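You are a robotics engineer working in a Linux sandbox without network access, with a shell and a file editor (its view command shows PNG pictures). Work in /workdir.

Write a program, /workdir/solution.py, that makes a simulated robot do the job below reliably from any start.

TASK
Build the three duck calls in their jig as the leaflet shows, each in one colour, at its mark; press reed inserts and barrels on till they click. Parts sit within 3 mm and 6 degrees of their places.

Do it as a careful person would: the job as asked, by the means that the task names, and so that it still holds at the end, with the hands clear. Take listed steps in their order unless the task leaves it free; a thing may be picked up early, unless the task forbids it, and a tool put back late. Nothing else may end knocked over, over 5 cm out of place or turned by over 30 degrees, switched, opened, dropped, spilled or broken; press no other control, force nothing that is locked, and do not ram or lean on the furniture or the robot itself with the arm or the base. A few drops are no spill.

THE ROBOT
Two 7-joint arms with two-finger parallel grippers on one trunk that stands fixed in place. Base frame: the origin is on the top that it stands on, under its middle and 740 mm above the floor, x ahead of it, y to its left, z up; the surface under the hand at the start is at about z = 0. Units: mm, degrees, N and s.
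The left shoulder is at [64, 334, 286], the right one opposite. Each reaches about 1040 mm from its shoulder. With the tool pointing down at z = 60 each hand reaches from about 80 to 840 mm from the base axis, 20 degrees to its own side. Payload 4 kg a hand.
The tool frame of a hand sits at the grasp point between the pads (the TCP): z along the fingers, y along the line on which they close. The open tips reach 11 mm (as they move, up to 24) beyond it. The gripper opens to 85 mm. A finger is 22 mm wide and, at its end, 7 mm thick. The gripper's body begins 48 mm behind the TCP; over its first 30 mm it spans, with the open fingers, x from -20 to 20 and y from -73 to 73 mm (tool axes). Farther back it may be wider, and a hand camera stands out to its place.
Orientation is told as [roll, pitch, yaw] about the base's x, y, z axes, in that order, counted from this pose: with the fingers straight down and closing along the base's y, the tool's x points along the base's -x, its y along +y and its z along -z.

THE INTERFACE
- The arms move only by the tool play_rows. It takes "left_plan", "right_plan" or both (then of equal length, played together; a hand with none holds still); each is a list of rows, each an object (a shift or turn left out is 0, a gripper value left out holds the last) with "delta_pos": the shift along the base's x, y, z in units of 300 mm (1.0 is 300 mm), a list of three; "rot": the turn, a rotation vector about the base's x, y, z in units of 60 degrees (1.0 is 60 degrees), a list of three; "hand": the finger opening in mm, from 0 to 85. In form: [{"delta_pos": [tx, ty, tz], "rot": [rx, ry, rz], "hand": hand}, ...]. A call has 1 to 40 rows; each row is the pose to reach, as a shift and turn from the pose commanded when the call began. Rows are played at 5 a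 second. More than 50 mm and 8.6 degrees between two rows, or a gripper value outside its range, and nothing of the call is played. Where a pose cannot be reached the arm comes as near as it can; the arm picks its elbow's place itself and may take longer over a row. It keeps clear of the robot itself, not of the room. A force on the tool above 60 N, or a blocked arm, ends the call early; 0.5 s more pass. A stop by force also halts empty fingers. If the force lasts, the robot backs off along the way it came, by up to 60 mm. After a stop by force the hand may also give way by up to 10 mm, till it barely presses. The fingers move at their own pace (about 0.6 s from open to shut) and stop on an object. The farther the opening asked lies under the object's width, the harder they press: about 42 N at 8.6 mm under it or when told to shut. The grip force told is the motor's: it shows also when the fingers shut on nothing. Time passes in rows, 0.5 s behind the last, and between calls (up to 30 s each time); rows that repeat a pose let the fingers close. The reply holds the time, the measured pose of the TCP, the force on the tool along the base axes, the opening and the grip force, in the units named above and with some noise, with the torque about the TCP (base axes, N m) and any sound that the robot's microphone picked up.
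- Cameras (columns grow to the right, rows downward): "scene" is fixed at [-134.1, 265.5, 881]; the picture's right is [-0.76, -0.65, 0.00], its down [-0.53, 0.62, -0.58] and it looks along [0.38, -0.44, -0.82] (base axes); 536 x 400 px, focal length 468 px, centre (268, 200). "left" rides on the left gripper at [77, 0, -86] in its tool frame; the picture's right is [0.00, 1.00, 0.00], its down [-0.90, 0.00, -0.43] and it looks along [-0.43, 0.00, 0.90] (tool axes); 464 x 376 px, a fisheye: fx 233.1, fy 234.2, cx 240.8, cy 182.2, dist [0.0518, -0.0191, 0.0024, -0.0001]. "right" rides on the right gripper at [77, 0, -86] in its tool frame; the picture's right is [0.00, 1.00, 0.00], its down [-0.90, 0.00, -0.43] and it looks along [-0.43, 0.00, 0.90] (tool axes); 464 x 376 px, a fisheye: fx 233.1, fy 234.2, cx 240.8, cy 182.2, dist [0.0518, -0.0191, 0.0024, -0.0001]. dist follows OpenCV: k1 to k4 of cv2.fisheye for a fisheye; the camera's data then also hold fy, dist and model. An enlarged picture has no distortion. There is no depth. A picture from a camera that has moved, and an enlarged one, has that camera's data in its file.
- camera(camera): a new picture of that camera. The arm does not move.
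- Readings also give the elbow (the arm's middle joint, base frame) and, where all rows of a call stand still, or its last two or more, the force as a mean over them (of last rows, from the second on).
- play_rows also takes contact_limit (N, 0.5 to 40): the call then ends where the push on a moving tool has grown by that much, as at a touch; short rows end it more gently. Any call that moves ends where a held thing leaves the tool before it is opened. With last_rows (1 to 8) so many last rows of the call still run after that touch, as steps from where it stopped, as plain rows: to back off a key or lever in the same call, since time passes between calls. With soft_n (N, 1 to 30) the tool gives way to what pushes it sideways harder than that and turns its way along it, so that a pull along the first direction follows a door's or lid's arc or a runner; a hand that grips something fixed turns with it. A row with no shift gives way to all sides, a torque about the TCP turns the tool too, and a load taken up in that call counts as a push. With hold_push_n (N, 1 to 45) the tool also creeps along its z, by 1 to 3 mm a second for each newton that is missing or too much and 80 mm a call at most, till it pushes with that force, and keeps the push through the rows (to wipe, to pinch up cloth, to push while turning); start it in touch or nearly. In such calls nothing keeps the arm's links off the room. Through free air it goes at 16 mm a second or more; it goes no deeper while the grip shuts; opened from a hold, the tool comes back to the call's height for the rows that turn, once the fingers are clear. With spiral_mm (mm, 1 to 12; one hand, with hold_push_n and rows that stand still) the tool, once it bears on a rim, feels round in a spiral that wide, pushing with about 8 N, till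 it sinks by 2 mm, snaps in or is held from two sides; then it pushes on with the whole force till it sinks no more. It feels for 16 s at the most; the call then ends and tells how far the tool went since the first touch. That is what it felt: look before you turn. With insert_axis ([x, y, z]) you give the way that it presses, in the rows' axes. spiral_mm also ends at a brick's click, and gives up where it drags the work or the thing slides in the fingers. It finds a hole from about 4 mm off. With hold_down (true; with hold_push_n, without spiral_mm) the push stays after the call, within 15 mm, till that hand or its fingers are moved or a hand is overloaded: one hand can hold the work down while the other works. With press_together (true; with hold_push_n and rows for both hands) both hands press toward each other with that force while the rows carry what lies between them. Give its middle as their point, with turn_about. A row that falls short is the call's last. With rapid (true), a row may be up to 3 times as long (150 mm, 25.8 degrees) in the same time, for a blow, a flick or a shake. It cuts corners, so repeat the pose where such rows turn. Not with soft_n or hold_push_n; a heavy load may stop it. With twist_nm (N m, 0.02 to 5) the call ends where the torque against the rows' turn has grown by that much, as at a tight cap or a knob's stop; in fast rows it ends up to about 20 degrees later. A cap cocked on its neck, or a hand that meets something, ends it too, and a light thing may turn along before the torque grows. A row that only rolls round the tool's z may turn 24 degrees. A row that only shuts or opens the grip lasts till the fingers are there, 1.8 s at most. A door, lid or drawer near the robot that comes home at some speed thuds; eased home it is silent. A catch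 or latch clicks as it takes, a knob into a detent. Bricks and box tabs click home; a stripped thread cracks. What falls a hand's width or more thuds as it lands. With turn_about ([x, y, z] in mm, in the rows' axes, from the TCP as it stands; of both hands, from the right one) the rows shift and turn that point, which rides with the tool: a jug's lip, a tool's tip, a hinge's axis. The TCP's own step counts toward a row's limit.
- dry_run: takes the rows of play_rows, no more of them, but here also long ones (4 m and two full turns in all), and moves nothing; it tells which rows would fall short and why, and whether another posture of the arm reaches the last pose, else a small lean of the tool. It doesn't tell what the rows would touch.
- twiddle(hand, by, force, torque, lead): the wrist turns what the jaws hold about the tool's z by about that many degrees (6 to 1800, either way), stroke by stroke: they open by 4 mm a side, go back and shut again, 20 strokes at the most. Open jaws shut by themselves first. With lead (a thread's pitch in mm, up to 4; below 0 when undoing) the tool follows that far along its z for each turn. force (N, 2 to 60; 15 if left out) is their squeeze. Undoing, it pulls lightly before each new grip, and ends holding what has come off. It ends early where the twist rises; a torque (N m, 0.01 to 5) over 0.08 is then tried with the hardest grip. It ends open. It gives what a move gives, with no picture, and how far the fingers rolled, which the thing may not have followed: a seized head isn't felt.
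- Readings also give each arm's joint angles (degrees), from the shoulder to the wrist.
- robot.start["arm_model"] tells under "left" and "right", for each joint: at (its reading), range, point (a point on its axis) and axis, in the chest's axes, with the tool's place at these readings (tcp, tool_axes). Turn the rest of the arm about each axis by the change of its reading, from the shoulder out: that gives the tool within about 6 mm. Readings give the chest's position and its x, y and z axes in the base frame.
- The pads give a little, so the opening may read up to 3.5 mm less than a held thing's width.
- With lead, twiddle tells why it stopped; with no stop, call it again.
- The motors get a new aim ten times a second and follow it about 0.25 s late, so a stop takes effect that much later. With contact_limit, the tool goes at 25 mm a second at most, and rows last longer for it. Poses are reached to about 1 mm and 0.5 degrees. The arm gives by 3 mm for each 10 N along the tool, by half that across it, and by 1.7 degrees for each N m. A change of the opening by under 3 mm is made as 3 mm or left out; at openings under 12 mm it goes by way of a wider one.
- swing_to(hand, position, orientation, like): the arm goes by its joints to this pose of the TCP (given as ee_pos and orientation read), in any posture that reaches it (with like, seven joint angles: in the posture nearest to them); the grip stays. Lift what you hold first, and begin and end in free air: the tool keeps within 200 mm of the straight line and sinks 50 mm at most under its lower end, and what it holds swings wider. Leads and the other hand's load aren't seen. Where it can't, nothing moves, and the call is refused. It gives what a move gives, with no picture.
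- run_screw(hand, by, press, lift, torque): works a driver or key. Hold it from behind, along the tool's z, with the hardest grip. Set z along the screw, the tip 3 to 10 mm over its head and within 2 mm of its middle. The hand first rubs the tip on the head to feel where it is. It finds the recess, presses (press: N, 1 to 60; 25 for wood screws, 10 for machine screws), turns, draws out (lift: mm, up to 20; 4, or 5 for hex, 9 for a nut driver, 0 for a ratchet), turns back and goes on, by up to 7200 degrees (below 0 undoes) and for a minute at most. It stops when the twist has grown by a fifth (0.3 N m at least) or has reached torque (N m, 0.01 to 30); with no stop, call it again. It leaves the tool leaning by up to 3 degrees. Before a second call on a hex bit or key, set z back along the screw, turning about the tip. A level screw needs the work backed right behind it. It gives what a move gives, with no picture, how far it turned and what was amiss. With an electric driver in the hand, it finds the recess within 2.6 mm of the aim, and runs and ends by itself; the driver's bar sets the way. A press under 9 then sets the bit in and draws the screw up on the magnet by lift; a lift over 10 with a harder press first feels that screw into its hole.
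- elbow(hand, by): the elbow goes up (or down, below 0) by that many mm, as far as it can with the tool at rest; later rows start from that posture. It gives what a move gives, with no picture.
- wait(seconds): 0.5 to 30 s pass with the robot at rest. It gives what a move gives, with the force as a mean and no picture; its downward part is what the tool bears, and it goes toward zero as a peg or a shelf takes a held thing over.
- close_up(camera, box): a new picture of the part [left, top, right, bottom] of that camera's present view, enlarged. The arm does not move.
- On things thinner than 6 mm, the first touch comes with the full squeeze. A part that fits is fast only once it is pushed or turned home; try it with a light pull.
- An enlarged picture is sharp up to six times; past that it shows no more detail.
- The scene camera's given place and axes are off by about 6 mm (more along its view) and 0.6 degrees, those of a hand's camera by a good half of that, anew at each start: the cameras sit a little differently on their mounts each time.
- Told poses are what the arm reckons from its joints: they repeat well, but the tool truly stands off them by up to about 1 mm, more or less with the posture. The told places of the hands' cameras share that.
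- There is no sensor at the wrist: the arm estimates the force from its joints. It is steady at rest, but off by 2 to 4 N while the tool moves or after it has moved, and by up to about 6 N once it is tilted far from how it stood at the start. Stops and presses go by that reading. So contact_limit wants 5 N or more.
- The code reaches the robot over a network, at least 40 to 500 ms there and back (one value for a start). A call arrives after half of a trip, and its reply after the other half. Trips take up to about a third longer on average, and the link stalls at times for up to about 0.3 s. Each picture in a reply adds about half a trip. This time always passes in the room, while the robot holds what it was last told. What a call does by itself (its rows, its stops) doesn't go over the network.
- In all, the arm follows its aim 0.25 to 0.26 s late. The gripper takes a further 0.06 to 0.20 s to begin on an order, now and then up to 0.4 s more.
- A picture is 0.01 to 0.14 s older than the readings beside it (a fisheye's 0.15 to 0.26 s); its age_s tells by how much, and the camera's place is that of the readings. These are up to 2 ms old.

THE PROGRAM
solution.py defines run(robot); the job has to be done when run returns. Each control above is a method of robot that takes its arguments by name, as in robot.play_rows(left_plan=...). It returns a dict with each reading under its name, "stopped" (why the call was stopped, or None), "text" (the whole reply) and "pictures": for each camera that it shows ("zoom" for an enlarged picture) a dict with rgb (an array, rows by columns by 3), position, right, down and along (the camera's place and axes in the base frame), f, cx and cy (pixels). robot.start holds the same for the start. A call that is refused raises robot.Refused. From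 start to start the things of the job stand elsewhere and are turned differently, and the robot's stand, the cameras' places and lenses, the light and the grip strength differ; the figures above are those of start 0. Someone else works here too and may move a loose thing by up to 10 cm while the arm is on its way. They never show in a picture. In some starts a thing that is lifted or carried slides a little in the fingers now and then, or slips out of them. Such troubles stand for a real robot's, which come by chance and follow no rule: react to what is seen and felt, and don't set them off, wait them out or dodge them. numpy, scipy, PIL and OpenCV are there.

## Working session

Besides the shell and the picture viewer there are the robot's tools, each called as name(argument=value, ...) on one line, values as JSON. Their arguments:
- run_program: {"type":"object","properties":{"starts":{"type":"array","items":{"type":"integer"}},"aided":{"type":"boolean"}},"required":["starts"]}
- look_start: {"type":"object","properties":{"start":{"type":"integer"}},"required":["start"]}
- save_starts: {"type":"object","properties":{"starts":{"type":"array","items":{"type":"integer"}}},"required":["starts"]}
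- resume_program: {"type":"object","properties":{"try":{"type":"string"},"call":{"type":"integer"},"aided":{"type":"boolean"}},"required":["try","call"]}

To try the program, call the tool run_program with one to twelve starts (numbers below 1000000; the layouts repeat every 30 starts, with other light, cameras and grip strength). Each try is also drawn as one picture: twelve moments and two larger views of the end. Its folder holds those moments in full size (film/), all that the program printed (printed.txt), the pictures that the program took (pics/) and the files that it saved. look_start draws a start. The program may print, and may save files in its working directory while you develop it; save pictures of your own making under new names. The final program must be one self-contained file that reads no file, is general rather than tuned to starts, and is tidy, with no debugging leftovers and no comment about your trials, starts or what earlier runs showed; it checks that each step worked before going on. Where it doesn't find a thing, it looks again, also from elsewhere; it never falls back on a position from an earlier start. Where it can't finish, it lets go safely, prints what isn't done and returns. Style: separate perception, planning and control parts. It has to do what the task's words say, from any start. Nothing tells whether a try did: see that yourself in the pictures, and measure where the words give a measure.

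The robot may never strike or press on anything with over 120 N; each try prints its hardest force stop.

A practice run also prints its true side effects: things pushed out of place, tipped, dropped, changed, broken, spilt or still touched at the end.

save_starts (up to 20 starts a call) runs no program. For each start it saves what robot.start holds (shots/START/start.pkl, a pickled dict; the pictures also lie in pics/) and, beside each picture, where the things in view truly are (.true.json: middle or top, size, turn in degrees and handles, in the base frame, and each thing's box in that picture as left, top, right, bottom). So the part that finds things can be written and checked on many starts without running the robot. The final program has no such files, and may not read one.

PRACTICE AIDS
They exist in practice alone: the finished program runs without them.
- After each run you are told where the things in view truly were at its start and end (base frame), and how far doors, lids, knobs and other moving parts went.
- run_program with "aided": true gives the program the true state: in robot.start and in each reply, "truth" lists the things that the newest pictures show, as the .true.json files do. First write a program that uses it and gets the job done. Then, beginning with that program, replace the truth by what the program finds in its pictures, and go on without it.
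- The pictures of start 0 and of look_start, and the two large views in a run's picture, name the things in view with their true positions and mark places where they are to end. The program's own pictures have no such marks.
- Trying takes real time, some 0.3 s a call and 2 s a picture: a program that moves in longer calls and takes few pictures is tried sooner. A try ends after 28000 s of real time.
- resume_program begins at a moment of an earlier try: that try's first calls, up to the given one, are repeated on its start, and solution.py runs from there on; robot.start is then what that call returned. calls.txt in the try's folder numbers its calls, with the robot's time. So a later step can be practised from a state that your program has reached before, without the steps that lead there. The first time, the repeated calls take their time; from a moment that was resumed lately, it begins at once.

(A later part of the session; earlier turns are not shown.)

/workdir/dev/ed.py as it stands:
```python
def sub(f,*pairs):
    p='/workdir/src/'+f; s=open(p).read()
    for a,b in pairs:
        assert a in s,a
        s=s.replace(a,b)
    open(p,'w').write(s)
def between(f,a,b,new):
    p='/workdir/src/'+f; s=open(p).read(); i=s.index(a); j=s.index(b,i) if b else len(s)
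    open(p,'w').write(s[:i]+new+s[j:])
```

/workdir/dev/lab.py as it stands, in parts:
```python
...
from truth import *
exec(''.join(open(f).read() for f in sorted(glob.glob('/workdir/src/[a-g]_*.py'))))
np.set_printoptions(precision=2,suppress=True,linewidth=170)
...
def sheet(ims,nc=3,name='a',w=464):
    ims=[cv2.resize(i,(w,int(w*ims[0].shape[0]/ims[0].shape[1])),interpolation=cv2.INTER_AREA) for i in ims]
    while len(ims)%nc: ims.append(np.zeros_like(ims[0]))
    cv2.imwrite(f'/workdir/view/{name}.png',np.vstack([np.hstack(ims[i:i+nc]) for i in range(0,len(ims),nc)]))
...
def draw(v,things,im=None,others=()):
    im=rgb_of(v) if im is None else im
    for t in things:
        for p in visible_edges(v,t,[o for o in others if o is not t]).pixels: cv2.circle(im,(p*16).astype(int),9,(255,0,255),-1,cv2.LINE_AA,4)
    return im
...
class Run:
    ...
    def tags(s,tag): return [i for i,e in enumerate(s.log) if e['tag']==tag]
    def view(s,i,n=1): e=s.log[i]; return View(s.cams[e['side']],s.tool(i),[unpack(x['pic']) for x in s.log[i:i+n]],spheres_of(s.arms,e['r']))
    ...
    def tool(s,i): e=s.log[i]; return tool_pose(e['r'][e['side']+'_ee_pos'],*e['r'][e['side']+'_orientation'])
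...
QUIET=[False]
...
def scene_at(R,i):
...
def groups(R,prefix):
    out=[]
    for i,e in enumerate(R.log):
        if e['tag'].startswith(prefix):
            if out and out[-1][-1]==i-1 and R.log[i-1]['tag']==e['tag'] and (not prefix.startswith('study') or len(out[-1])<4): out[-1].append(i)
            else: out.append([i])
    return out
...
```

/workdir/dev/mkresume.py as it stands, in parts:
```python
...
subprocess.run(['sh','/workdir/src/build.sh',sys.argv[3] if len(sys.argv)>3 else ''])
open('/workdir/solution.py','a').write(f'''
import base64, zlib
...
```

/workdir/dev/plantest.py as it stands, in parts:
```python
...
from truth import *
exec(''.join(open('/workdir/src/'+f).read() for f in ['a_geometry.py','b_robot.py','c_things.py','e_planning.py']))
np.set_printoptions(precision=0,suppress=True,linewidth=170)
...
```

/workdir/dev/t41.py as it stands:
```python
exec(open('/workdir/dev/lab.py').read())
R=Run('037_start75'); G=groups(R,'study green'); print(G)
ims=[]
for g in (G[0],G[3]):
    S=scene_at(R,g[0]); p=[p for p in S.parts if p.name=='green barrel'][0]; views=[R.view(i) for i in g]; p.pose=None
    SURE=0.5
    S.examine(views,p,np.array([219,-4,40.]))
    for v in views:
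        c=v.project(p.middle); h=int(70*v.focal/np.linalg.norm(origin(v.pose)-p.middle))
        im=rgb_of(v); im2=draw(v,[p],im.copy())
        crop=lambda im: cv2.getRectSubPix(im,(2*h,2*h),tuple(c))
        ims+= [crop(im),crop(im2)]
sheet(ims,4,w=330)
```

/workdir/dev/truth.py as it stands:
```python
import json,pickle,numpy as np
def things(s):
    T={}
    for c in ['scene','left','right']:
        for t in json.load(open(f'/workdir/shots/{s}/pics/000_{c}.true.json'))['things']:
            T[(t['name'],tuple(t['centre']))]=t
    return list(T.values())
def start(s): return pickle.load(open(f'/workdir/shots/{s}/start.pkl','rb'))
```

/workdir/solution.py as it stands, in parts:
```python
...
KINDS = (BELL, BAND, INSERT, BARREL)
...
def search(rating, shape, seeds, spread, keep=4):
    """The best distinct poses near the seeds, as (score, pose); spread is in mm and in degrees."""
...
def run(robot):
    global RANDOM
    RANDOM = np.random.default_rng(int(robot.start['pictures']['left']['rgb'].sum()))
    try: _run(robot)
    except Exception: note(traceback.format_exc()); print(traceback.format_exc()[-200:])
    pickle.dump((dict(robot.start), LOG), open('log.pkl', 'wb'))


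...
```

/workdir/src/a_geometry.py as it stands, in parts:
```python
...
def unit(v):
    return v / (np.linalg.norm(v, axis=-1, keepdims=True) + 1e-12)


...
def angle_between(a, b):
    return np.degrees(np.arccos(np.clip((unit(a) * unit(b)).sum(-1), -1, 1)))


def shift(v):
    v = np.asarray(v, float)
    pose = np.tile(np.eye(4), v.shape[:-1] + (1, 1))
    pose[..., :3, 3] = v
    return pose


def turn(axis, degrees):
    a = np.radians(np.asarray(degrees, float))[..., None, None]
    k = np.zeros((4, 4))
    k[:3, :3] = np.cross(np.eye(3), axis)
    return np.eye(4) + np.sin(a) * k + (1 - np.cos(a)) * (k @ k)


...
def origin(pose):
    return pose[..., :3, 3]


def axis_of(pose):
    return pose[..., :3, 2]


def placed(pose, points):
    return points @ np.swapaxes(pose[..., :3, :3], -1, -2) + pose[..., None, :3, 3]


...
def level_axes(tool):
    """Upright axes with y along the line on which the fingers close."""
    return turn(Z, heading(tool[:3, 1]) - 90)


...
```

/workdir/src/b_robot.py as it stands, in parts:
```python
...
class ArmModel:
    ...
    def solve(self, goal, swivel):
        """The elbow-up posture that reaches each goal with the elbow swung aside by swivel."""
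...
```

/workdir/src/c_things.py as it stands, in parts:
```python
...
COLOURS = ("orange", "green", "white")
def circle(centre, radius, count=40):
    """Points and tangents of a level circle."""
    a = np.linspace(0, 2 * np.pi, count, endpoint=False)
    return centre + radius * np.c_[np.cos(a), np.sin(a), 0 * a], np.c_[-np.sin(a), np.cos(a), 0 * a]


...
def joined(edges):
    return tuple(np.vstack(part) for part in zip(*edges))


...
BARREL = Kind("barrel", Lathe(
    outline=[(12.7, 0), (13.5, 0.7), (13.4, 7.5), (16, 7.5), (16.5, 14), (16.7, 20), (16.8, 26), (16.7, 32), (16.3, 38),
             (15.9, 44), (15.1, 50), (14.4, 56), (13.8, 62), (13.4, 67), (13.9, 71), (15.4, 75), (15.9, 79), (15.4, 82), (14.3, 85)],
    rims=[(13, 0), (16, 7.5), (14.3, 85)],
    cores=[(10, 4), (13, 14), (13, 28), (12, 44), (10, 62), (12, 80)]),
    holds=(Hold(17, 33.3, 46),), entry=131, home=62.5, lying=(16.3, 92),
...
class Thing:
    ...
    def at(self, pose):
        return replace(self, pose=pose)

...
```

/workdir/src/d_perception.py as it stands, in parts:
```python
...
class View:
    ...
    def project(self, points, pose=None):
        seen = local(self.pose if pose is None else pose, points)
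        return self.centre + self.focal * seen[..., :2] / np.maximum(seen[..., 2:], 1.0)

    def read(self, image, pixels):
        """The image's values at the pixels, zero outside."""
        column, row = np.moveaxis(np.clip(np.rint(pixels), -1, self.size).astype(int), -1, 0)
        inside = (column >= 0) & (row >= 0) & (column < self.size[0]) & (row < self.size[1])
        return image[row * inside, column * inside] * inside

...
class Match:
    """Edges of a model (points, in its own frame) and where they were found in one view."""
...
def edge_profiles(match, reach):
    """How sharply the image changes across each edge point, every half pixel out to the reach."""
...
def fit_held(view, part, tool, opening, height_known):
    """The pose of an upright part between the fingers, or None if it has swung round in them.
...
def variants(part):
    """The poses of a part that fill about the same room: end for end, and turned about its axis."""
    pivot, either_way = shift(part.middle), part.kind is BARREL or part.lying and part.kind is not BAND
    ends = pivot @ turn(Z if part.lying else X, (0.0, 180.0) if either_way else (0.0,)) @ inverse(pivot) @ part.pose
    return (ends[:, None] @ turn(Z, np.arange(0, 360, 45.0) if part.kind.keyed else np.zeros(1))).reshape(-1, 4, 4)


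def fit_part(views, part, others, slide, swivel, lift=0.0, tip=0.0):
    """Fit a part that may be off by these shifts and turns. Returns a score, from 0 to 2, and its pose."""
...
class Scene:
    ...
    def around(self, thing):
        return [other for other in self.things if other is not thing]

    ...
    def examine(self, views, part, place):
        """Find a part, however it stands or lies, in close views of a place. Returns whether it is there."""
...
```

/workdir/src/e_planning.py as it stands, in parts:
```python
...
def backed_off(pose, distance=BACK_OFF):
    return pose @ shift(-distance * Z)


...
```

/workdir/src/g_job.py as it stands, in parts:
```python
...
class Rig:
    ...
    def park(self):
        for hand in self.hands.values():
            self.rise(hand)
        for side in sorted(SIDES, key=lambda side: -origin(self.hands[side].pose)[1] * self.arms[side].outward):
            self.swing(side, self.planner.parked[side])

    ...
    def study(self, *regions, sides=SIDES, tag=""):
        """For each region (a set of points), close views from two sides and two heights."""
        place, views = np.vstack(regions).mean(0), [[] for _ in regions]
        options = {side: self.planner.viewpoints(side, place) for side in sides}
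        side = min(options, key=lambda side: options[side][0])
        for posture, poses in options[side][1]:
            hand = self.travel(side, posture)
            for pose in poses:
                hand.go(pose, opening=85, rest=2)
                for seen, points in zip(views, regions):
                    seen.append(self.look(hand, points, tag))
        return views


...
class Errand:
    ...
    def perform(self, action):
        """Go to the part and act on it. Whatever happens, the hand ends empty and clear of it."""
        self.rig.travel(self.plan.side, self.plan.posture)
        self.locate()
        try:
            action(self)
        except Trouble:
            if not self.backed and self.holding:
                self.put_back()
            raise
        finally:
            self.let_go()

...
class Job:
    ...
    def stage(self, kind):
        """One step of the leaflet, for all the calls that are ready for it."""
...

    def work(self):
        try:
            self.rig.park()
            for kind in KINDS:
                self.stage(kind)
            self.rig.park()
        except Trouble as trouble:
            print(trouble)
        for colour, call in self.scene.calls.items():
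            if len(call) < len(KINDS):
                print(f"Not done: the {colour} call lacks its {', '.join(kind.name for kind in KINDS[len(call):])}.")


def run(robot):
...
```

View /workdir/view/a.png

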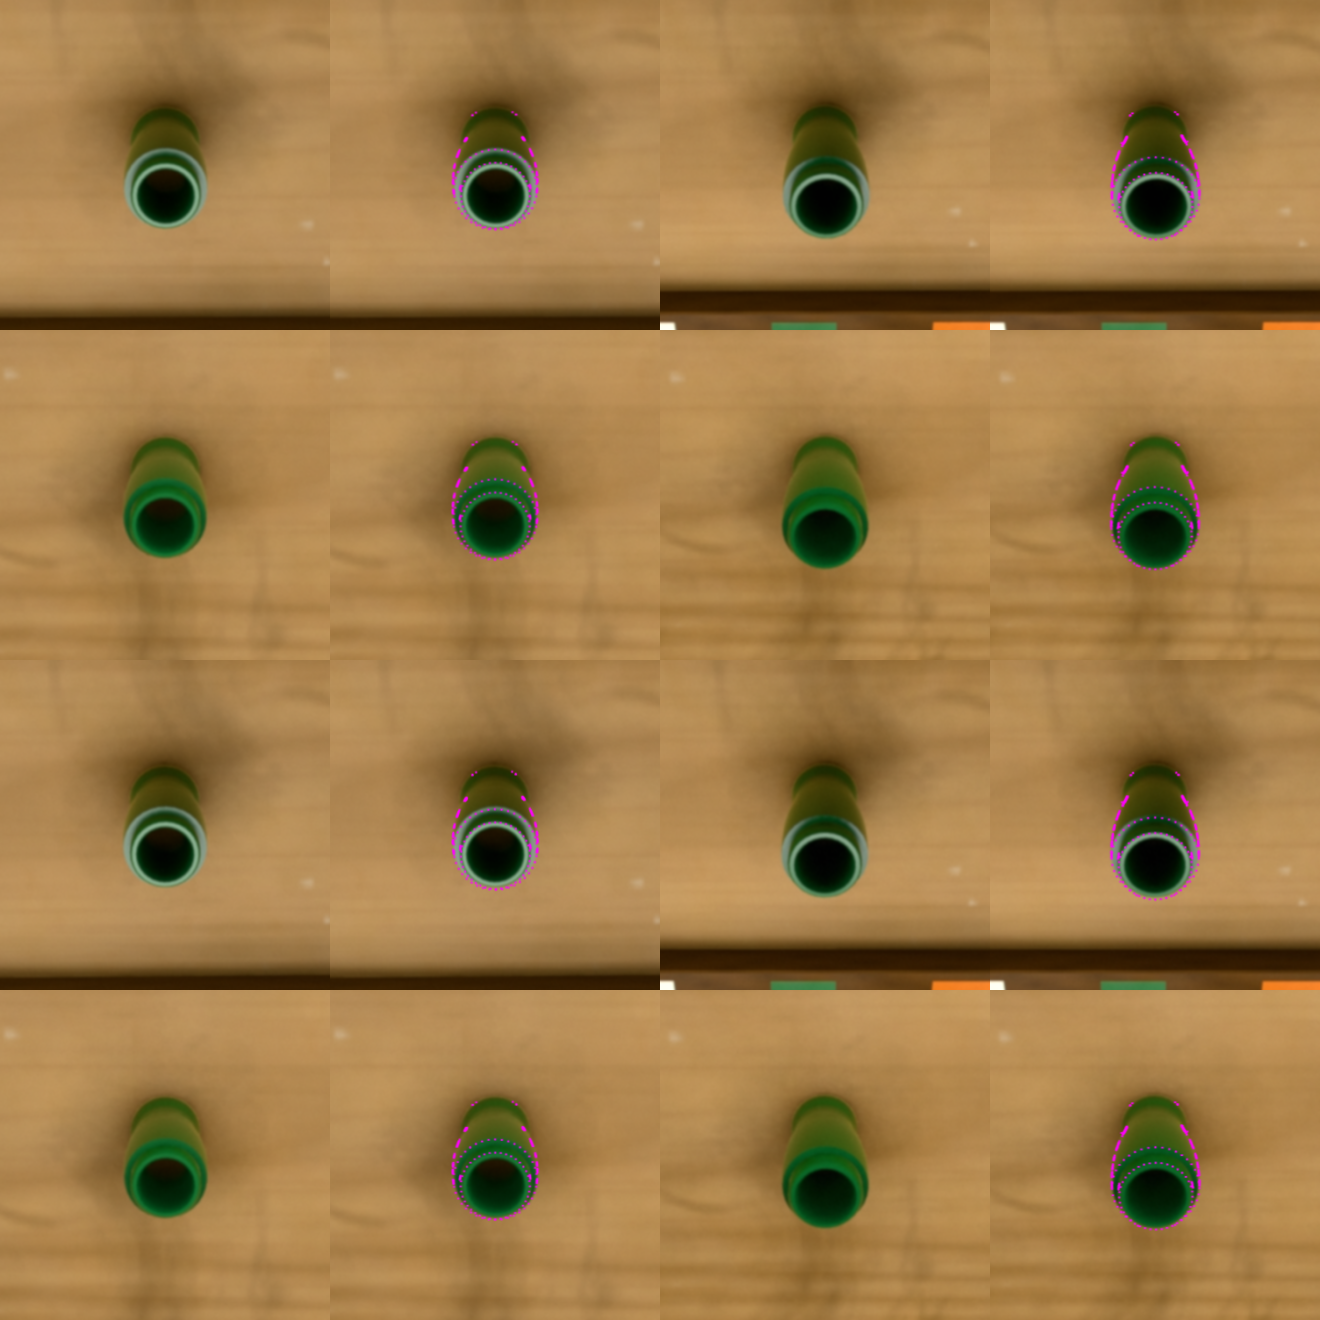

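```bash
cd /workdir/dev; cat > t42.py <<'E'
exec(open('/workdir/dev/lab.py').read())
import matplotlib; matplotlib.use('Agg')
E
python3 -c "import matplotlib" 2>&1; cat > t42.py <<'E'
exec(open('/workdir/dev/lab.py').read())
def prof(views,p,z):
    out=[]
    for r in np.arange(5,18,0.5):
        s=[]
        for v in views:
            pts,t=circle(z*Z,r,40); px=v.project(placed(p.pose,pts)); al=unit(v.project(placed(p.pose,pts+.1*t))-px)
            m=Match(v,pts,px,al[:,::-1]*(1,-1)); s.append(np.median(edge_profiles(m,1)[:,2]))
        out.append(np.mean(s))
    print(z,' '.join(f'{r:.1f}:{100*o:.0f}' for r,o in zip(np.arange(5,18,0.5),out)))
R=Run('037_start75'); G=groups(R,'study green')
g=G[0]; S=scene_at(R,g[0]); p=[p for p in S.parts if p.name=='green barrel'][0]; views=[R.view(i) for i in g]
p.pose=shift((218.7,-4.3,85))@turn(X,180)
prof(views,p,0); prof(views,p,7.5)
ims=[]
for run in ('037_start75','035_start85','035_start70'):
  R=Run(run); g=groups(R,'check')[-1][-12:]; S=scene_at(R,g[0])
  for k,c in enumerate(COLOURS):
    p=S.calls[c][-1]; views=[R.view(i) for i in g[k::3]]
    for _ in range(2): s,p.pose=fit_part(views,p,S.around(p),1,1,1,1)
    print(run,c,round(s,2),p.middle); prof(views,p,85)
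    v=views[1]; cc=v.project(p.middle+30*Z); h=int(45*v.focal/np.linalg.norm(origin(v.pose)-p.middle))
    ims.append(cv2.getRectSubPix(draw(v,[p]),(2*h,2*h),tuple(cc)))
sheet(ims,3,w=330)
E
python3 t42.py
```

```text
Traceback (most recent call last):
  File "<string>", line 1, in <module>
    import matplotlib
ModuleNotFoundError: No module named 'matplotlib'
0 5.0:2 5.5:2 6.0:2 6.5:2 7.0:2 7.5:3 8.0:3 8.5:5 9.0:6 9.5:7 10.0:15 10.5:24 11.0:20 11.5:7 12.0:6 12.5:11 13.0:8 13.5:7 14.0:3 14.5:2 15.0:2 15.5:3 16.0:2 16.5:1 17.0:1 17.5:0
7.5 5.0:1 5.5:1 6.0:2 6.5:2 7.0:2 7.5:3 8.0:4 8.5:4 9.0:5 9.5:7 10.0:6 10.5:8 11.0:8 11.5:8 12.0:7 12.5:7 13.0:7 13.5:9 14.0:8 14.5:6 15.0:7 15.5:10 16.0:9 16.5:6 17.0:2 17.5:1
037_start75 orange 1.13 [357.67  70.33 103.99]
85 5.0:1 5.5:1 6.0:1 6.5:1 7.0:1 7.5:2 8.0:2 8.5:2 9.0:3 9.5:3 10.0:4 10.5:9 11.0:16 11.5:6 12.0:0 12.5:0 13.0:0 13.5:2 14.0:8 14.5:7 15.0:2 15.5:1 16.0:1 16.5:1 17.0:0 17.5:0
037_start75 green 1.03 [357.04 -15.11 103.66]
85 5.0:2 5.5:2 6.0:2 6.5:2 7.0:2 7.5:2 8.0:2 8.5:3 9.0:3 9.5:3 10.0:4 10.5:10 11.0:16 11.5:6 12.0:0 12.5:0 13.0:0 13.5:2 14.0:11 14.5:9 15.0:2 15.5:1 16.0:1 16.5:1 17.0:0 17.5:0
037_start75 white 1.06 [357.87 -99.95 104.17]
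85 5.0:1 5.5:1 6.0:1 6.5:1 7.0:1 7.5:2 8.0:2 8.5:3 9.0:3 9.5:4 10.0:5 10.5:10 11.0:16 11.5:6 12.0:0 12.5:0 13.0:0 13.5:1 14.0:8 14.5:10 15.0:2 15.5:1 16.0:1 16.5:0 17.0:0 17.5:0
035_start85 orange 1.42 [307.6   20.06 104.35]
85 5.0:1 5.5:1 6.0:1 6.5:1 7.0:1 7.5:2 8.0:2 8.5:2 9.0:2 9.5:3 10.0:3 10.5:7 11.0:18 11.5:6 12.0:0 12.5:0 13.0:0 13.5:1 14.0:6 14.5:5 15.0:2 15.5:1 16.0:1 16.5:0 17.0:0 17.5:0
035_start85 green 1.21 [309.04 -65.63 104.35]
85 5.0:2 5.5:2 6.0:2 6.5:3 7.0:3 7.5:3 8.0:3 8.5:3 9.0:3 9.5:3 10.0:4 10.5:7 11.0:21 11.5:6 12.0:0 12.5:0 13.0:0 13.5:1 14.0:11 14.5:9 15.0:2 15.5:1 16.0:1 16.5:1 17.0:0 17.5:0
035_start85 white 1.12 [ 307.67 -149.66  104.53]
85 5.0:1 5.5:1 6.0:1 6.5:2 7.0:2 7.5:2 8.0:2 8.5:3 9.0:3 9.5:4 10.0:4 10.5:7 11.0:14 11.5:4 12.0:0 12.5:0 13.0:0 13.5:0 14.0:6 14.5:8 15.0:1 15.5:1 16.0:1 16.5:0 17.0:0 17.5:0
035_start70 orange 1.41 [308.78 220.69 104.52]
85 5.0:1 5.5:1 6.0:1 6.5:2 7.0:2 7.5:2 8.0:2 8.5:2 9.0:3 9.5:3 10.0:3 10.5:5 11.0:13 11.5:5 12.0:0 12.5:0 13.0:0 13.5:1 14.0:6 14.5:4 15.0:1 15.5:1 16.0:1 16.5:1 17.0:0 17.5:1
035_start70 green 1.24 [307.79 134.54 104.07]
85 5.0:2 5.5:2 6.0:2 6.5:2 7.0:3 7.5:3 8.0:3 8.5:3 9.0:3 9.5:4 10.0:4 10.5:8 11.0:13 11.5:5 12.0:1 12.5:0 13.0:0 13.5:1 14.0:11 14.5:8 15.0:2 15.5:1 16.0:1 16.5:1 17.0:1 17.5:1
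035_start70 white 1.21 [308.16  50.   104.04]
85 5.0:1 5.5:1 6.0:1 6.5:1 7.0:2 7.5:2 8.0:2 8.5:3 9.0:3 9.5:4 10.0:4 10.5:6 11.0:19 11.5:6 12.0:0 12.5:0 13.0:0 13.5:0 14.0:8 14.5:7 15.0:1 15.5:1 16.0:1 16.5:1 17.0:0 17.5:0
```

View /workdir/view/a.png

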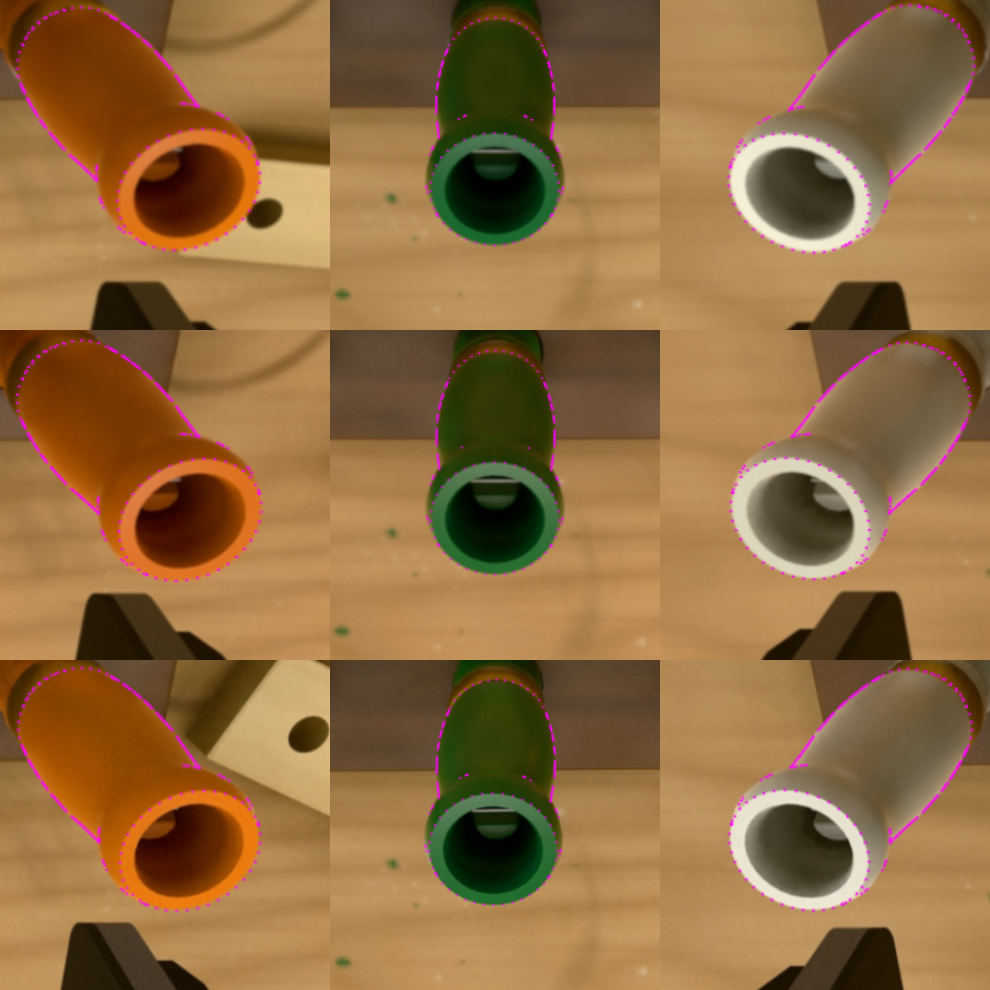

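```bash
cd /workdir/dev; cat > t43.py <<'E'
exec(open('/workdir/dev/lab.py').read())
QUIET[0]=True
sh=BARREL.shape; OLD=sh.rims; NEW=joined([circle(z*Z,r) for r,z in [(10.7,0),(12.7,0),(16,7.5),(11,85),(14.3,85)]])
def both(f):
    out=[]
    for r in (OLD,NEW): sh.rims=r; out.append(f())
    return out
for run in sys.argv[1:]:
  R=Run(run); print(run)
  for i in R.tags('pick'):
    S=scene_at(R,i); t=R.tool(i); P=[p for p in S.loose if p.pose is not None]
    p=min(P,key=lambda p:np.linalg.norm(p.middle-origin(backed_off(t,-80))))
    if p.kind is not BARREL or not p.lying: continue
    v=R.view(i); o=S.around(p)
    def f():
        s,pose=fit_part([v],p,o,2.5,2.5); s2,_=fit_part([v],p.at(variants(p.at(pose))[1]),o,2.5,2.5); return np.r_[s,s2,origin(pose-p.pose)[:2]]
    print(' pick',i,p.colour,*both(f))
  for i in R.tags('hover'):
    S=scene_at(R,i); t=R.tool(i); P=[p for p in S.loose if p.pose is not None]
    p=min(P,key=lambda p:np.linalg.norm(p.middle-origin(t)))
    if p.kind is not BARREL: continue
    v=R.view(i); e=R.log[i]
    def f():
        N=[]; g=globals(); n=g['note']; g['note']=lambda *a:N.append(a); q=fit_held(v,p,t,e['r'][e['side']+'_grip_width'],False); g['note']=n
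        return np.r_[N[-1][1:],(origin(q-p.pose)@level_axes(t)[:3,:3] if q is not None else [])]
    print(' hover',i,p.colour,*both(f))
  g=groups(R,'check')[-1][-12:]; S=scene_at(R,g[0])
  for k,c in enumerate(COLOURS):
    p=S.calls[c][-1]; views=[R.view(i) for i in g[k::3]]
    if p.kind is not BARREL: continue
    def f():
        q=p
        for slack in (1,.4): s,pose=fit_part(views,q,S.around(p),2*slack,2*slack,3*slack,2*slack); q=q.at(pose)
        return np.r_[s,origin(q.pose-p.pose),angle_between(axis_of(q.pose),Z)]
    print(' check',c,*both(f))
E
timeout 550 python3 t43.py 035_start85 034_start63 032_start75 035_start72 2>&1 | cut -c1-150
```

```text
035_start85
 pick 125 orange [ 1.37  0.54 -0.05  0.73] [ 1.31  0.55 -0.1   0.77]
 pick 128 green [ 1.19  0.64 -0.51  0.55] [ 1.3   0.58 -0.59 -0.2 ]
 pick 131 white [ 1.46  0.67  1.16 -0.47] [ 1.42  0.63  1.17 -0.48]
 pick 136 white [ 1.49  0.53 -0.07 -0.06] [ 1.41  0.59 -0.08 -0.07]
 hover 126 orange [0.76 0.73 0.23 0.44 0.06 0.07] [0.73 0.72 0.05 0.12 0.07 0.01]
 hover 129 green [ 0.71  0.77  0.21  0.29  0.14 -0.03] [ 0.69  0.74  0.26  0.33  0.14 -0.03]
 hover 137 white [ 0.72  0.7   4.01  1.03  0.01 -0.04] [ 0.64  0.67  3.78  0.84 -0.01 -0.05]
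 check orange [ 1.37  0.35  0.06 -0.65  0.04] [ 1.43  0.35  0.09 -0.53  0.07]
 check green [ 1.19  1.31 -0.69 -0.65  0.13] [ 1.23  1.32 -0.68 -0.33  0.07]
 check white [ 1.14 -0.02  0.37 -0.45  0.29] [ 1.12 -0.03  0.36 -0.55  0.31]
034_start63
 pick 125 orange [1.35 0.6  0.13 0.61] [1.32 0.63 0.12 0.49]
 pick 128 green [1.28 0.63 0.27 0.34] [1.38 0.67 0.2  0.33]
 pick 131 white [ 1.57  0.68 -1.16  0.14] [ 1.54  0.67 -1.21  0.11]
 hover 126 orange [ 0.7   0.71  1.6   1.1  -0.1   0.03] [ 0.67  0.71  0.27  0.25 -0.07  0.07]
 hover 129 green [0.56 0.59 1.84 0.56 0.01 0.22] [0.61 0.62 1.42 0.09 0.01 0.27]
 hover 132 white [ 0.65  0.66  4.41  0.93 -0.18  0.21] [ 0.64  0.65  0.82  0.16 -0.15  0.59]
 check orange [ 1.32  0.46  0.87 -0.75  0.51] [ 1.33  0.46  0.88 -0.75  0.46]
 check green [ 1.16 -0.74 -0.26 -1.05  0.17] [ 1.16 -0.51 -0.27 -0.99  0.08]
 check white [ 1.17 -0.79 -0.29 -0.95  0.15] [ 1.21 -0.79 -0.3  -0.94  0.13]
032_start75
 pick 240 orange [ 1.38  0.64  2.11 -0.31] [ 1.29  0.7   2.07 -0.3 ]
 pick 243 green [ 1.36  0.75 -1.27 -0.26] [ 1.35  0.79 -1.34 -0.23]
 pick 296 green [0.99 0.55 0.01 0.7 ] [ 0.93  0.52 -0.04  0.29]
 pick 349 green [ 1.22  0.69  0.35 -0.41] [1.21 0.73 0.46 0.17]
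 pick 402 white [ 1.4   0.51 -0.23 -1.36] [ 1.36  0.58 -0.2  -1.39]
 pick 666 green [ 1.02  0.57  0.71 -0.91] [ 1.09  0.56  0.78 -0.85]
 pick 803 green [ 1.06  0.69  1.11 -0.69] [ 1.04  0.76  1.14 -0.71]
 hover 241 orange [0.62 0.68 7.82 0.81 0.18 0.15] [0.63 0.67 5.29 0.61 0.19 0.12]
 hover 403 white [ 0.19  0.24 74.72] [  0.19   0.26 119.78]
 hover 404 white [ 0.17  0.33 76.56] [ 0.17  0.32 66.51]
 hover 804 green [0.62 0.69 1.78 0.14 0.29 0.12] [0.65 0.68 1.96 0.44 0.31 0.  ]
 check orange [ 1.48 -0.67  1.28 -1.03  0.87] [ 1.47 -0.7   1.29 -0.96  0.88]
 check green [ 1.39  0.06 -0.51 -1.16  0.27] [ 1.35  0.05 -0.53 -1.14  0.28]
035_start72
 pick 186 orange [ 1.31  0.56 -0.77 -0.51] [ 1.29  0.56 -0.75 -0.52]
 pick 191 orange [1.24 0.58 0.39 0.1 ] [ 1.17  0.55  0.29 -0.  ]
 pick 194 green [ 1.37  0.7  -1.12 -0.42] [ 1.32  0.77 -1.12 -0.42]
 pick 197 white [ 1.35  0.57 -0.23 -0.07] [ 1.36  0.6  -0.22 -0.05]
 pick 202 white [ 1.48  0.63 -0.24 -0.4 ] [ 1.38  0.7  -0.23 -0.36]
 hover 192 orange [ 0.54  0.67  2.26  0.24  0.31 -0.02] [ 0.52  0.67  2.77  0.56  0.28 -0.09]
 hover 195 green [0.71 0.77 1.96 0.28 0.06 0.02] [ 0.74  0.75  1.75  0.27  0.05 -0.03]
 hover 203 white [ 0.75  0.75  1.52  1.61 -0.02  0.19] [0.69 0.76 1.76 0.19 0.04 0.74]
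 check orange [ 1.16  0.26 -0.62 -0.65  0.21] [ 1.15  0.31 -0.66 -0.67  0.13]
 check green [ 1.17 -0.79  0.1  -0.94  0.66] [ 1.22 -0.74  0.11 -0.58  0.71]
 check white [ 1.05  0.2  -0.78 -0.92  0.09] [ 1.09  0.24 -0.77 -0.93  0.04]
```

```bash
cd /workdir/dev; python3 - <<'E'
from ed import *
sub('c_things.py',("rims=[(13, 0), (16, 7.5), (14.3, 85)],","rims=[(10.7, 0), (12.7, 0), (16, 7.5), (11, 85), (14.3, 85)],"))
E
sed -i 's/^    SURE=0.5$//' t41.py; python3 t41.py; sed -i "s/OLD=sh.rims;/OLD=joined([circle(z*Z,r) for r,z in [(13,0),(16,7.5),(14.3,85)]]);/" t43.py; timeout 400 python3 t43.py 036_start75 037_start75 2>&1 | cut -c1-150; cat > t44.py <<'E'
exec(open('/workdir/dev/lab.py').read())
for run in sys.argv[1:]:
  R=Run(run)
  for g in [g for g in groups(R,'study') if 'barrel' in R.log[g[0]]['tag']][:6]:
    S=scene_at(R,g[0]); p=[p for p in S.parts if p.name==R.log[g[0]]['tag'][6:]][0]; views=[R.view(i) for i in g]
    A=[(np.eye(3)-np.outer(d,d),origin(v.pose)) for v in views for d in [unit(v.pose[:3,:3]@np.r_[(np.array(v.size)/2-v.centre)/v.focal,1])]]
    place=np.linalg.solve(sum(a for a,_ in A),sum(a@o for a,o in A)); p.pose=None
    print(run,g[0],place.round(),end=' '); S.examine(views,p,place)
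E
timeout 150 python3 t44.py 036_start75 | cut -c1-220
```

```text
[[48, 49, 50, 51], [52, 53, 54, 55], [56, 57, 58, 59], [108, 109, 110, 111], [113, 114, 115, 116]]
examine green barrel [0.81 0.51 0.41 0.3 ] [0.9  0.71 0.35 0.96 0.66 0.36] 0.92 (array([218.97,  -4.44,  42.21]), array([ 0.01, -0.01, -1.  ]), array([0.99, 0.16, 0.01]))
examine green barrel [0.81 0.5  0.41 0.31] [0.93 0.67 0.35 0.99 0.68 0.38] 0.99 (array([219.3 ,  -4.4 ,  41.59]), array([ 0.02, -0.  , -1.  ]), array([ 0.99, -0.15,  0.02]))
036_start75
 pick 53 green [ 1.01  0.55 -0.53  0.65] [ 1.01  0.55 -0.52  0.73]
 pick 106 green [ 0.99  0.62  0.88 -0.9 ] [ 1.06  0.61  0.89 -1.1 ]
 pick 111 green [ 0.92  0.6  -0.1  -0.43] [ 0.88  0.63 -0.07 -0.35]
 pick 225 white [ 1.58  0.72 -0.27  0.26] [ 1.66  0.76 -0.28  0.28]
 hover 0 white [ 0.18  0.3  70.88] [ 0.19  0.26 32.02]
 hover 112 green [  0.19   0.3  108.31] [  0.19   0.3  100.43]
 hover 226 white [ 0.51  0.59  2.96  0.05 -0.06  0.36] [ 0.54  0.59  2.24  0.44 -0.09  0.12]
 check orange [ 1.14  0.87  0.47 -0.73  1.35] [ 1.13  0.81  0.43 -0.63  1.28]
 check white [ 1.38  0.5  -0.05 -0.2   0.06] [ 1.38  0.47 -0.04 -0.19  0.04]
037_start75
 pick 117 green [ 0.94  0.53 -0.13 -0.07] [ 0.95  0.59 -0.1  -0.09]
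 pick 120 white [ 1.59  0.71 -0.29  0.33] [ 1.61  0.71 -0.31  0.36]
 hover 118 green [ 0.58  0.58  1.14  1.54 -0.11  0.09] [ 0.57  0.55  0.06  1.35 -0.1   0.05]
 hover 121 white [ 0.56  0.64  4.08 -0.03  0.03  0.15] [ 0.61  0.66  4.   -0.03  0.02  0.07]
 check orange [ 1.11  0.55  0.34 -0.91  0.85] [ 1.17  0.51  0.4  -0.76  0.92]
 check green [ 1.03 -0.35 -0.5  -1.36  0.15] [ 1.05 -0.36 -0.51 -1.15  0.14]
 check white [ 1.03  0.07 -0.32 -0.79  0.52] [ 1.04  0.05 -0.3  -0.85  0.53]
036_start75 49 [ 430. -435.  -11.] examine white barrel [0.89 0.53 0.42 0.38] [1.18 0.73 0.53 1.12 0.72 0.61] 1.21 (array([ 429.35, -434.95,   16.11]), array([ 0.64, -0.77, -0.04]), array([-0.02,  0.03, -1.  ]))
036_start75 102 [217.  40.   4.] examine green barrel [0.88 0.43 0.41 0.39] [1.41 0.71 1.43 0.69] 1.43 (array([216.64,  39.75,  15.35]), array([-0.03,  1.  , -0.03]), array([ 0.  , -0.03, -1.  ]))
036_start75 107 [420. 450.  -7.] examine green barrel [0.89 0.51 0.41 0.39] [1.3  0.73 0.51 1.3  0.72 0.51] 1.31 (array([420.31, 450.02,  13.51]), array([-0.02,  1.  , -0.03]), array([ 0.  , -0.03, -1.  ]))
036_start75 161 [423. 418.  20.] examine green barrel [0.82 0.49 0.39 0.31] [0.98 0.72 0.4  0.97 0.73 0.38] 1.0 (array([422.39, 419.23,  41.54]), array([-0.,  0., -1.]), array([ 0.99, -0.13, -0.  ]))
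036_start75 165 [357. -15. 102.] examine green barrel [] [0.34 0.34 0.31 0.35 0.33 0.35] 0.36 (array([359.06, -18.15, 105.75]), array([-0.01,  0.06, -1.  ]), array([ 1.  ,  0.  , -0.01]))
036_start75 217 [423. 419.  19.] examine green barrel [0.82 0.52 0.49 0.4 ] [0.99 0.79 0.37 0.99 0.73 0.39] 1.01 (array([422.63, 419.11,  41.24]), array([ 0.01, -0.01, -1.  ]), array([ 0.96, -0.27,  0.01]))
```

```bash
cd /workdir/dev; python3 - <<'E'
from ed import *
sub('g_job.py',
("""        except Trouble:
            if not self.backed and self.holding:""","""        except Exception:
            if not self.backed and self.holding:"""),
("""    def work(self):
        try:
            self.rig.park()
            for kind in KINDS:
                self.stage(kind)
            self.rig.park()
        except Trouble as trouble:
            print(trouble)
        for colour, call in self.scene.calls.items():
""","""    def work(self):
        try:
            self.rig.park()
            for kind in KINDS:
                self.stage(kind)
            self.rig.park()
        except Exception as error:  # errands let go by themselves, so the hands are empty here
            print(f"Stopped: {error}")
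        self.report()

    def report(self):
        for colour, call in self.scene.calls.items():
"""))
E
cat > final.py <<'E'
"""Build the clean solution.py from src/."""
import glob,re,ast,subprocess
s=''.join(open(f).read() for f in sorted(glob.glob('/workdir/src/[a-g]_*.py')))
s=''.join(l for l in s.splitlines(True) if not re.match(r'\s*(if [^:]*: )?note\(',l))
s=re.sub(r', tag=("[^"]*"( \+ part\.name)?)','',s)
s=re.sub(r', "(fingers|pick|hover|done)"\)',')',s).replace('points, tag)','points)')
assert 'note' not in s and not re.search(r'\btag\b',s)
open('/workdir/solution.py','w').write(s)
T=ast.parse(s); names=[]
for n in ast.walk(T):
    if isinstance(n,(ast.FunctionDef,ast.ClassDef)): names.append(n.name)
for n in T.body:
    if isinstance(n,ast.Assign): names+=[t.id for x in n.targets for t in ast.walk(x) if isinstance(t,ast.Name)]
print('unused:',[n for n in set(names) if len(re.findall(r'\b'+n+r'\b',s))<2 and not n.startswith('__')])
for f in ast.walk(T):
    if isinstance(f,ast.FunctionDef):
        N=[n for n in ast.walk(f) if isinstance(n,ast.Name)]
        u=({n.id for n in N if isinstance(n.ctx,ast.Store)}|{a.arg for a in f.args.args})-{n.id for n in N if isinstance(n.ctx,ast.Load)}
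        u={x for x in u if not x.startswith('_') and x!='self'}
        if u: print('unused in',f.name,u)
L=s.splitlines(); print(len(L),'lines; longer than 120/130/140:',*[sum(len(l)>k for l in L) for k in (120,130,140)])
E
python3 final.py; python3 -m pyflakes ../solution.py; python3 -m black --version; grep -n "#" ../solution.py | grep -v "====" | cut -c1-170
```

```text
unused: ['pause', 'run']
2150 lines; longer than 120/130/140: 62 23 2
16:# Geometry
137:# Models: the robot
277:# Models: the things of the job
477:    floor: float    # the pads stay at least this far from its foot
479:    opening: float  # of the fingers on the way to it and away from it
487:    holds: tuple         # the first is for putting it on, the last can be reached from either end
488:    entry: float         # height at which it first meets the jig or the call
489:    home: float          # height at which it ends
490:    lying: tuple         # on its side: the height of its middle, and its axis' angle from upright
491:    ledges: tuple = ()   # heights at which it can come to rest on the way down
492:    tight: float = 0.0   # the last stretch of its way, where it has to be pressed till it clicks
493:    keyed: bool = False  # it has to face one way
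528:COLLAR = np.vstack([circle(19 * Z, 4, 8)[0], circle(24 * Z, 5.5, 8)[0]])  # of an insert, just above its slot
542:    berth: float = 0.0     # room to keep around it
543:    pressed: bool = False  # it has clicked, or has been pressed as hard as it may be
569:# Perception
572:SURE = 0.9     # score of a fit that shows a part beyond doubt
573:LIKELY = 0.65  # score that is enough where the part is expected
1241:# Planning
1247:PALM_ROOM = 55.0  # how far a part may reach from the grip towards the palm
1251:ROLLS = ((8, 32), (2, 20), (-4, 10))  # how far behind a part's top the fingertips touch it, and their stroke
1258:    posture: np.ndarray  # at the entry, high above the part
1259:    grip: np.ndarray     # the tool's pose in the part's frame
1260:    route: np.ndarray    # tool poses from above the part to above its goal
1261:    goal: np.ndarray     # the part's pose at the end
1275:    # Where the table is in the way, the pads' lowest corners take the part, nearer to its foot.
1541:# Control: one hand
1544:GIVE = 0.3  # mm for each newton of push
1654:# Control: getting about and looking
1823:# Control: handling one part
1830:FEELING = (((0, 0),),  # where to try after each look: along the pads, and across them
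1841:        self.held = None      # the part's pose in the tool frame
1842:        self.taken_at = None  # the tool's pose at the grasp
1843:        self.backed = True    # the part stands on something, so the fingers may open
1844:        self.touched = False  # a touch has told how high it is
2034:# Control: the job
2037:STEPS = 10    # errands for one part, before the other calls get their turn
2038:TROUBLES = 3  # the same for errands that go wrong in a row
2139:        except Exception as error:  # errands let go by themselves, so the hands are empty here
python3.13: No module named pyflakes
python3.13: No module named black
```

```bash
cd /workdir; awk 'length>128 {print FILENAME":"FNR": "$0}' solution.py | cut -d: -f2-
```

```text
360:         groups += [z * axis + np.cos(a) * (self.radius + margin) * side + sign * np.sin(a) * (self.radius * front + margin * onward)
371:                          rims=[(4.7, 0), (8, 22), (8, 28)], cores=[(3.5, 4), (3.5, 11), (3.5, 18), (5, 25), (3, 40), (3, 56)], round_to=60)
373:         lines = [(arc + (1.6, 0, 70), unit(tangents)), segment((1.6, -5, 70), (1.6, 5, 70), 14), segment((-1, -6, 68), (-1, 6, 68), 20),
376:             lines += [segment((0, 7.4 * side, 28), (0, 7.4 * side, 60), 16), segment((0, 7.4 * side, 60), (1.6, 5 * side, 70), 10),
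377:                       segment((-5.4, 5.2 * side, 28), (-5.4, 5.2 * side, 40.8), 10), segment((-1, 6.2 * side, 41), (-1, 6.2 * side, 68), 16)]
513:              (15.9, 44), (15.1, 50), (14.4, 56), (13.8, 62), (13.4, 67), (13.9, 71), (15.4, 75), (15.9, 79), (15.4, 82), (14.3, 85)],
524:            core=lattice((-42, -20, 5, 26), (-127, -55, -30, 30, 55, 127), (22,)), around=frame_around((-66, -150), (50, 150), 11),
525:            lines=[line for y in SOCKETS for line in (circle((0, y, 22), 16.4, 48), *rectangle((-44, y - 17), (-28, y + 17), 22, 3))])
779:         trials = pivot @ shift(steps * (spread[0], spread[0], 0)) @ turn(Z, steps[:, 2] * spread[1]) @ inverse(pivot) @ best[:, None]
896:         x = least_squares(lambda x: np.r_[errors(x, matches), np.repeat(x * 0.35, 16)], x, loss="soft_l1", f_scale=0.5, max_nfev=8).x
966:         matches.append(view.read(view.tint(part.colour if patch == "own" else patch), pixels)[view.read(view.filled, pixels) > 0])
1076:         return [colour for colour, call in self.calls.items() if part.colour in (colour, "brass") and len(call) == KINDS.index(part.kind)]
1141:                 support, pose = best_of((edge_support(views, part.at(pose), spread, known), pose) for pose in variants(part.at(rough)))
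1194:         score, pose = best_of(fit_part(views, part.at(pose), others, 1, 2, 1, 2) for _, pose in fits if not self.intrudes(part, pose, 2))
1368:         cost = self.strain(side, arm.track(q[None], path), path)[0] + abs(q[2]) / 60 + abs(np.sin(np.radians(yaw))) + abs(lean) / 10
1377:             found += [(yaw, *way) for lean in leans for yaw in np.arange(0, 360, 20.0) if (way := self.viewpoint(side, place, lean, yaw))]
1395:         lean, flipped = np.reshape(np.meshgrid((45, 60, 75, 90, 110, 130, 145) if awkward else (35, 45, 55, 65), (0, 1)), (2, -1))
1416:         costs = costs[index] + np.abs(swivel) / 50 + self.strain(side, q, path[index]) + self.crowding(self.link_room(side, q).min(1))
1424:         found = [self.transfer_by(side, part, goals, hold, grips, costs + self.random.uniform(0, variety, len(costs))) for side in SIDES]
1454:             alike = (np.linalg.norm(origin(places - plan.goal), axis=1) < 85) & (angle_between(axis_of(places), axis_of(plan.goal)) < 50)
1477:                 found.append(Transfer(side, entries[best], inverse(part.pose) @ touches[i], np.array([touches[i], ends[i]]), goal, SHUT, costs[best]))
1506:         tallest = max((placed(thing.pose, thing.shape.hull)[:, 2].max() for thing in self.scene.around(part) if thing.kind), default=0)
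1604:         rows = [{"delta_pos": ((origin(pose) - origin(start)) / 300).tolist(), "rot": (rotvec_between(start, pose) / 60).tolist()}
1614:             count = int(max(np.linalg.norm(origin(goal) - origin(last)) / step, np.linalg.norm(rotvec_between(last, goal)) / 7)) + 1
1896:             if not self.hand.move(tool, step=10, contact_limit=8)["stopped"] or np.linalg.norm(origin(self.hand.pose - tool)) < 2:
1929:         nearest = np.argmin(np.linalg.norm(origin(route - hand.pose), axis=1) + np.linalg.norm(rotvec_between(route, hand.pose), axis=1))
2056:         parts = [part for part in self.scene.loose if part.kind is kind and part.colour in (colour, "brass") and part.pose is not None]
2082:         options = ((part, *option) for part in self.candidates(kind, colour) for option in self.options(part, colour, variety, stuck))
```

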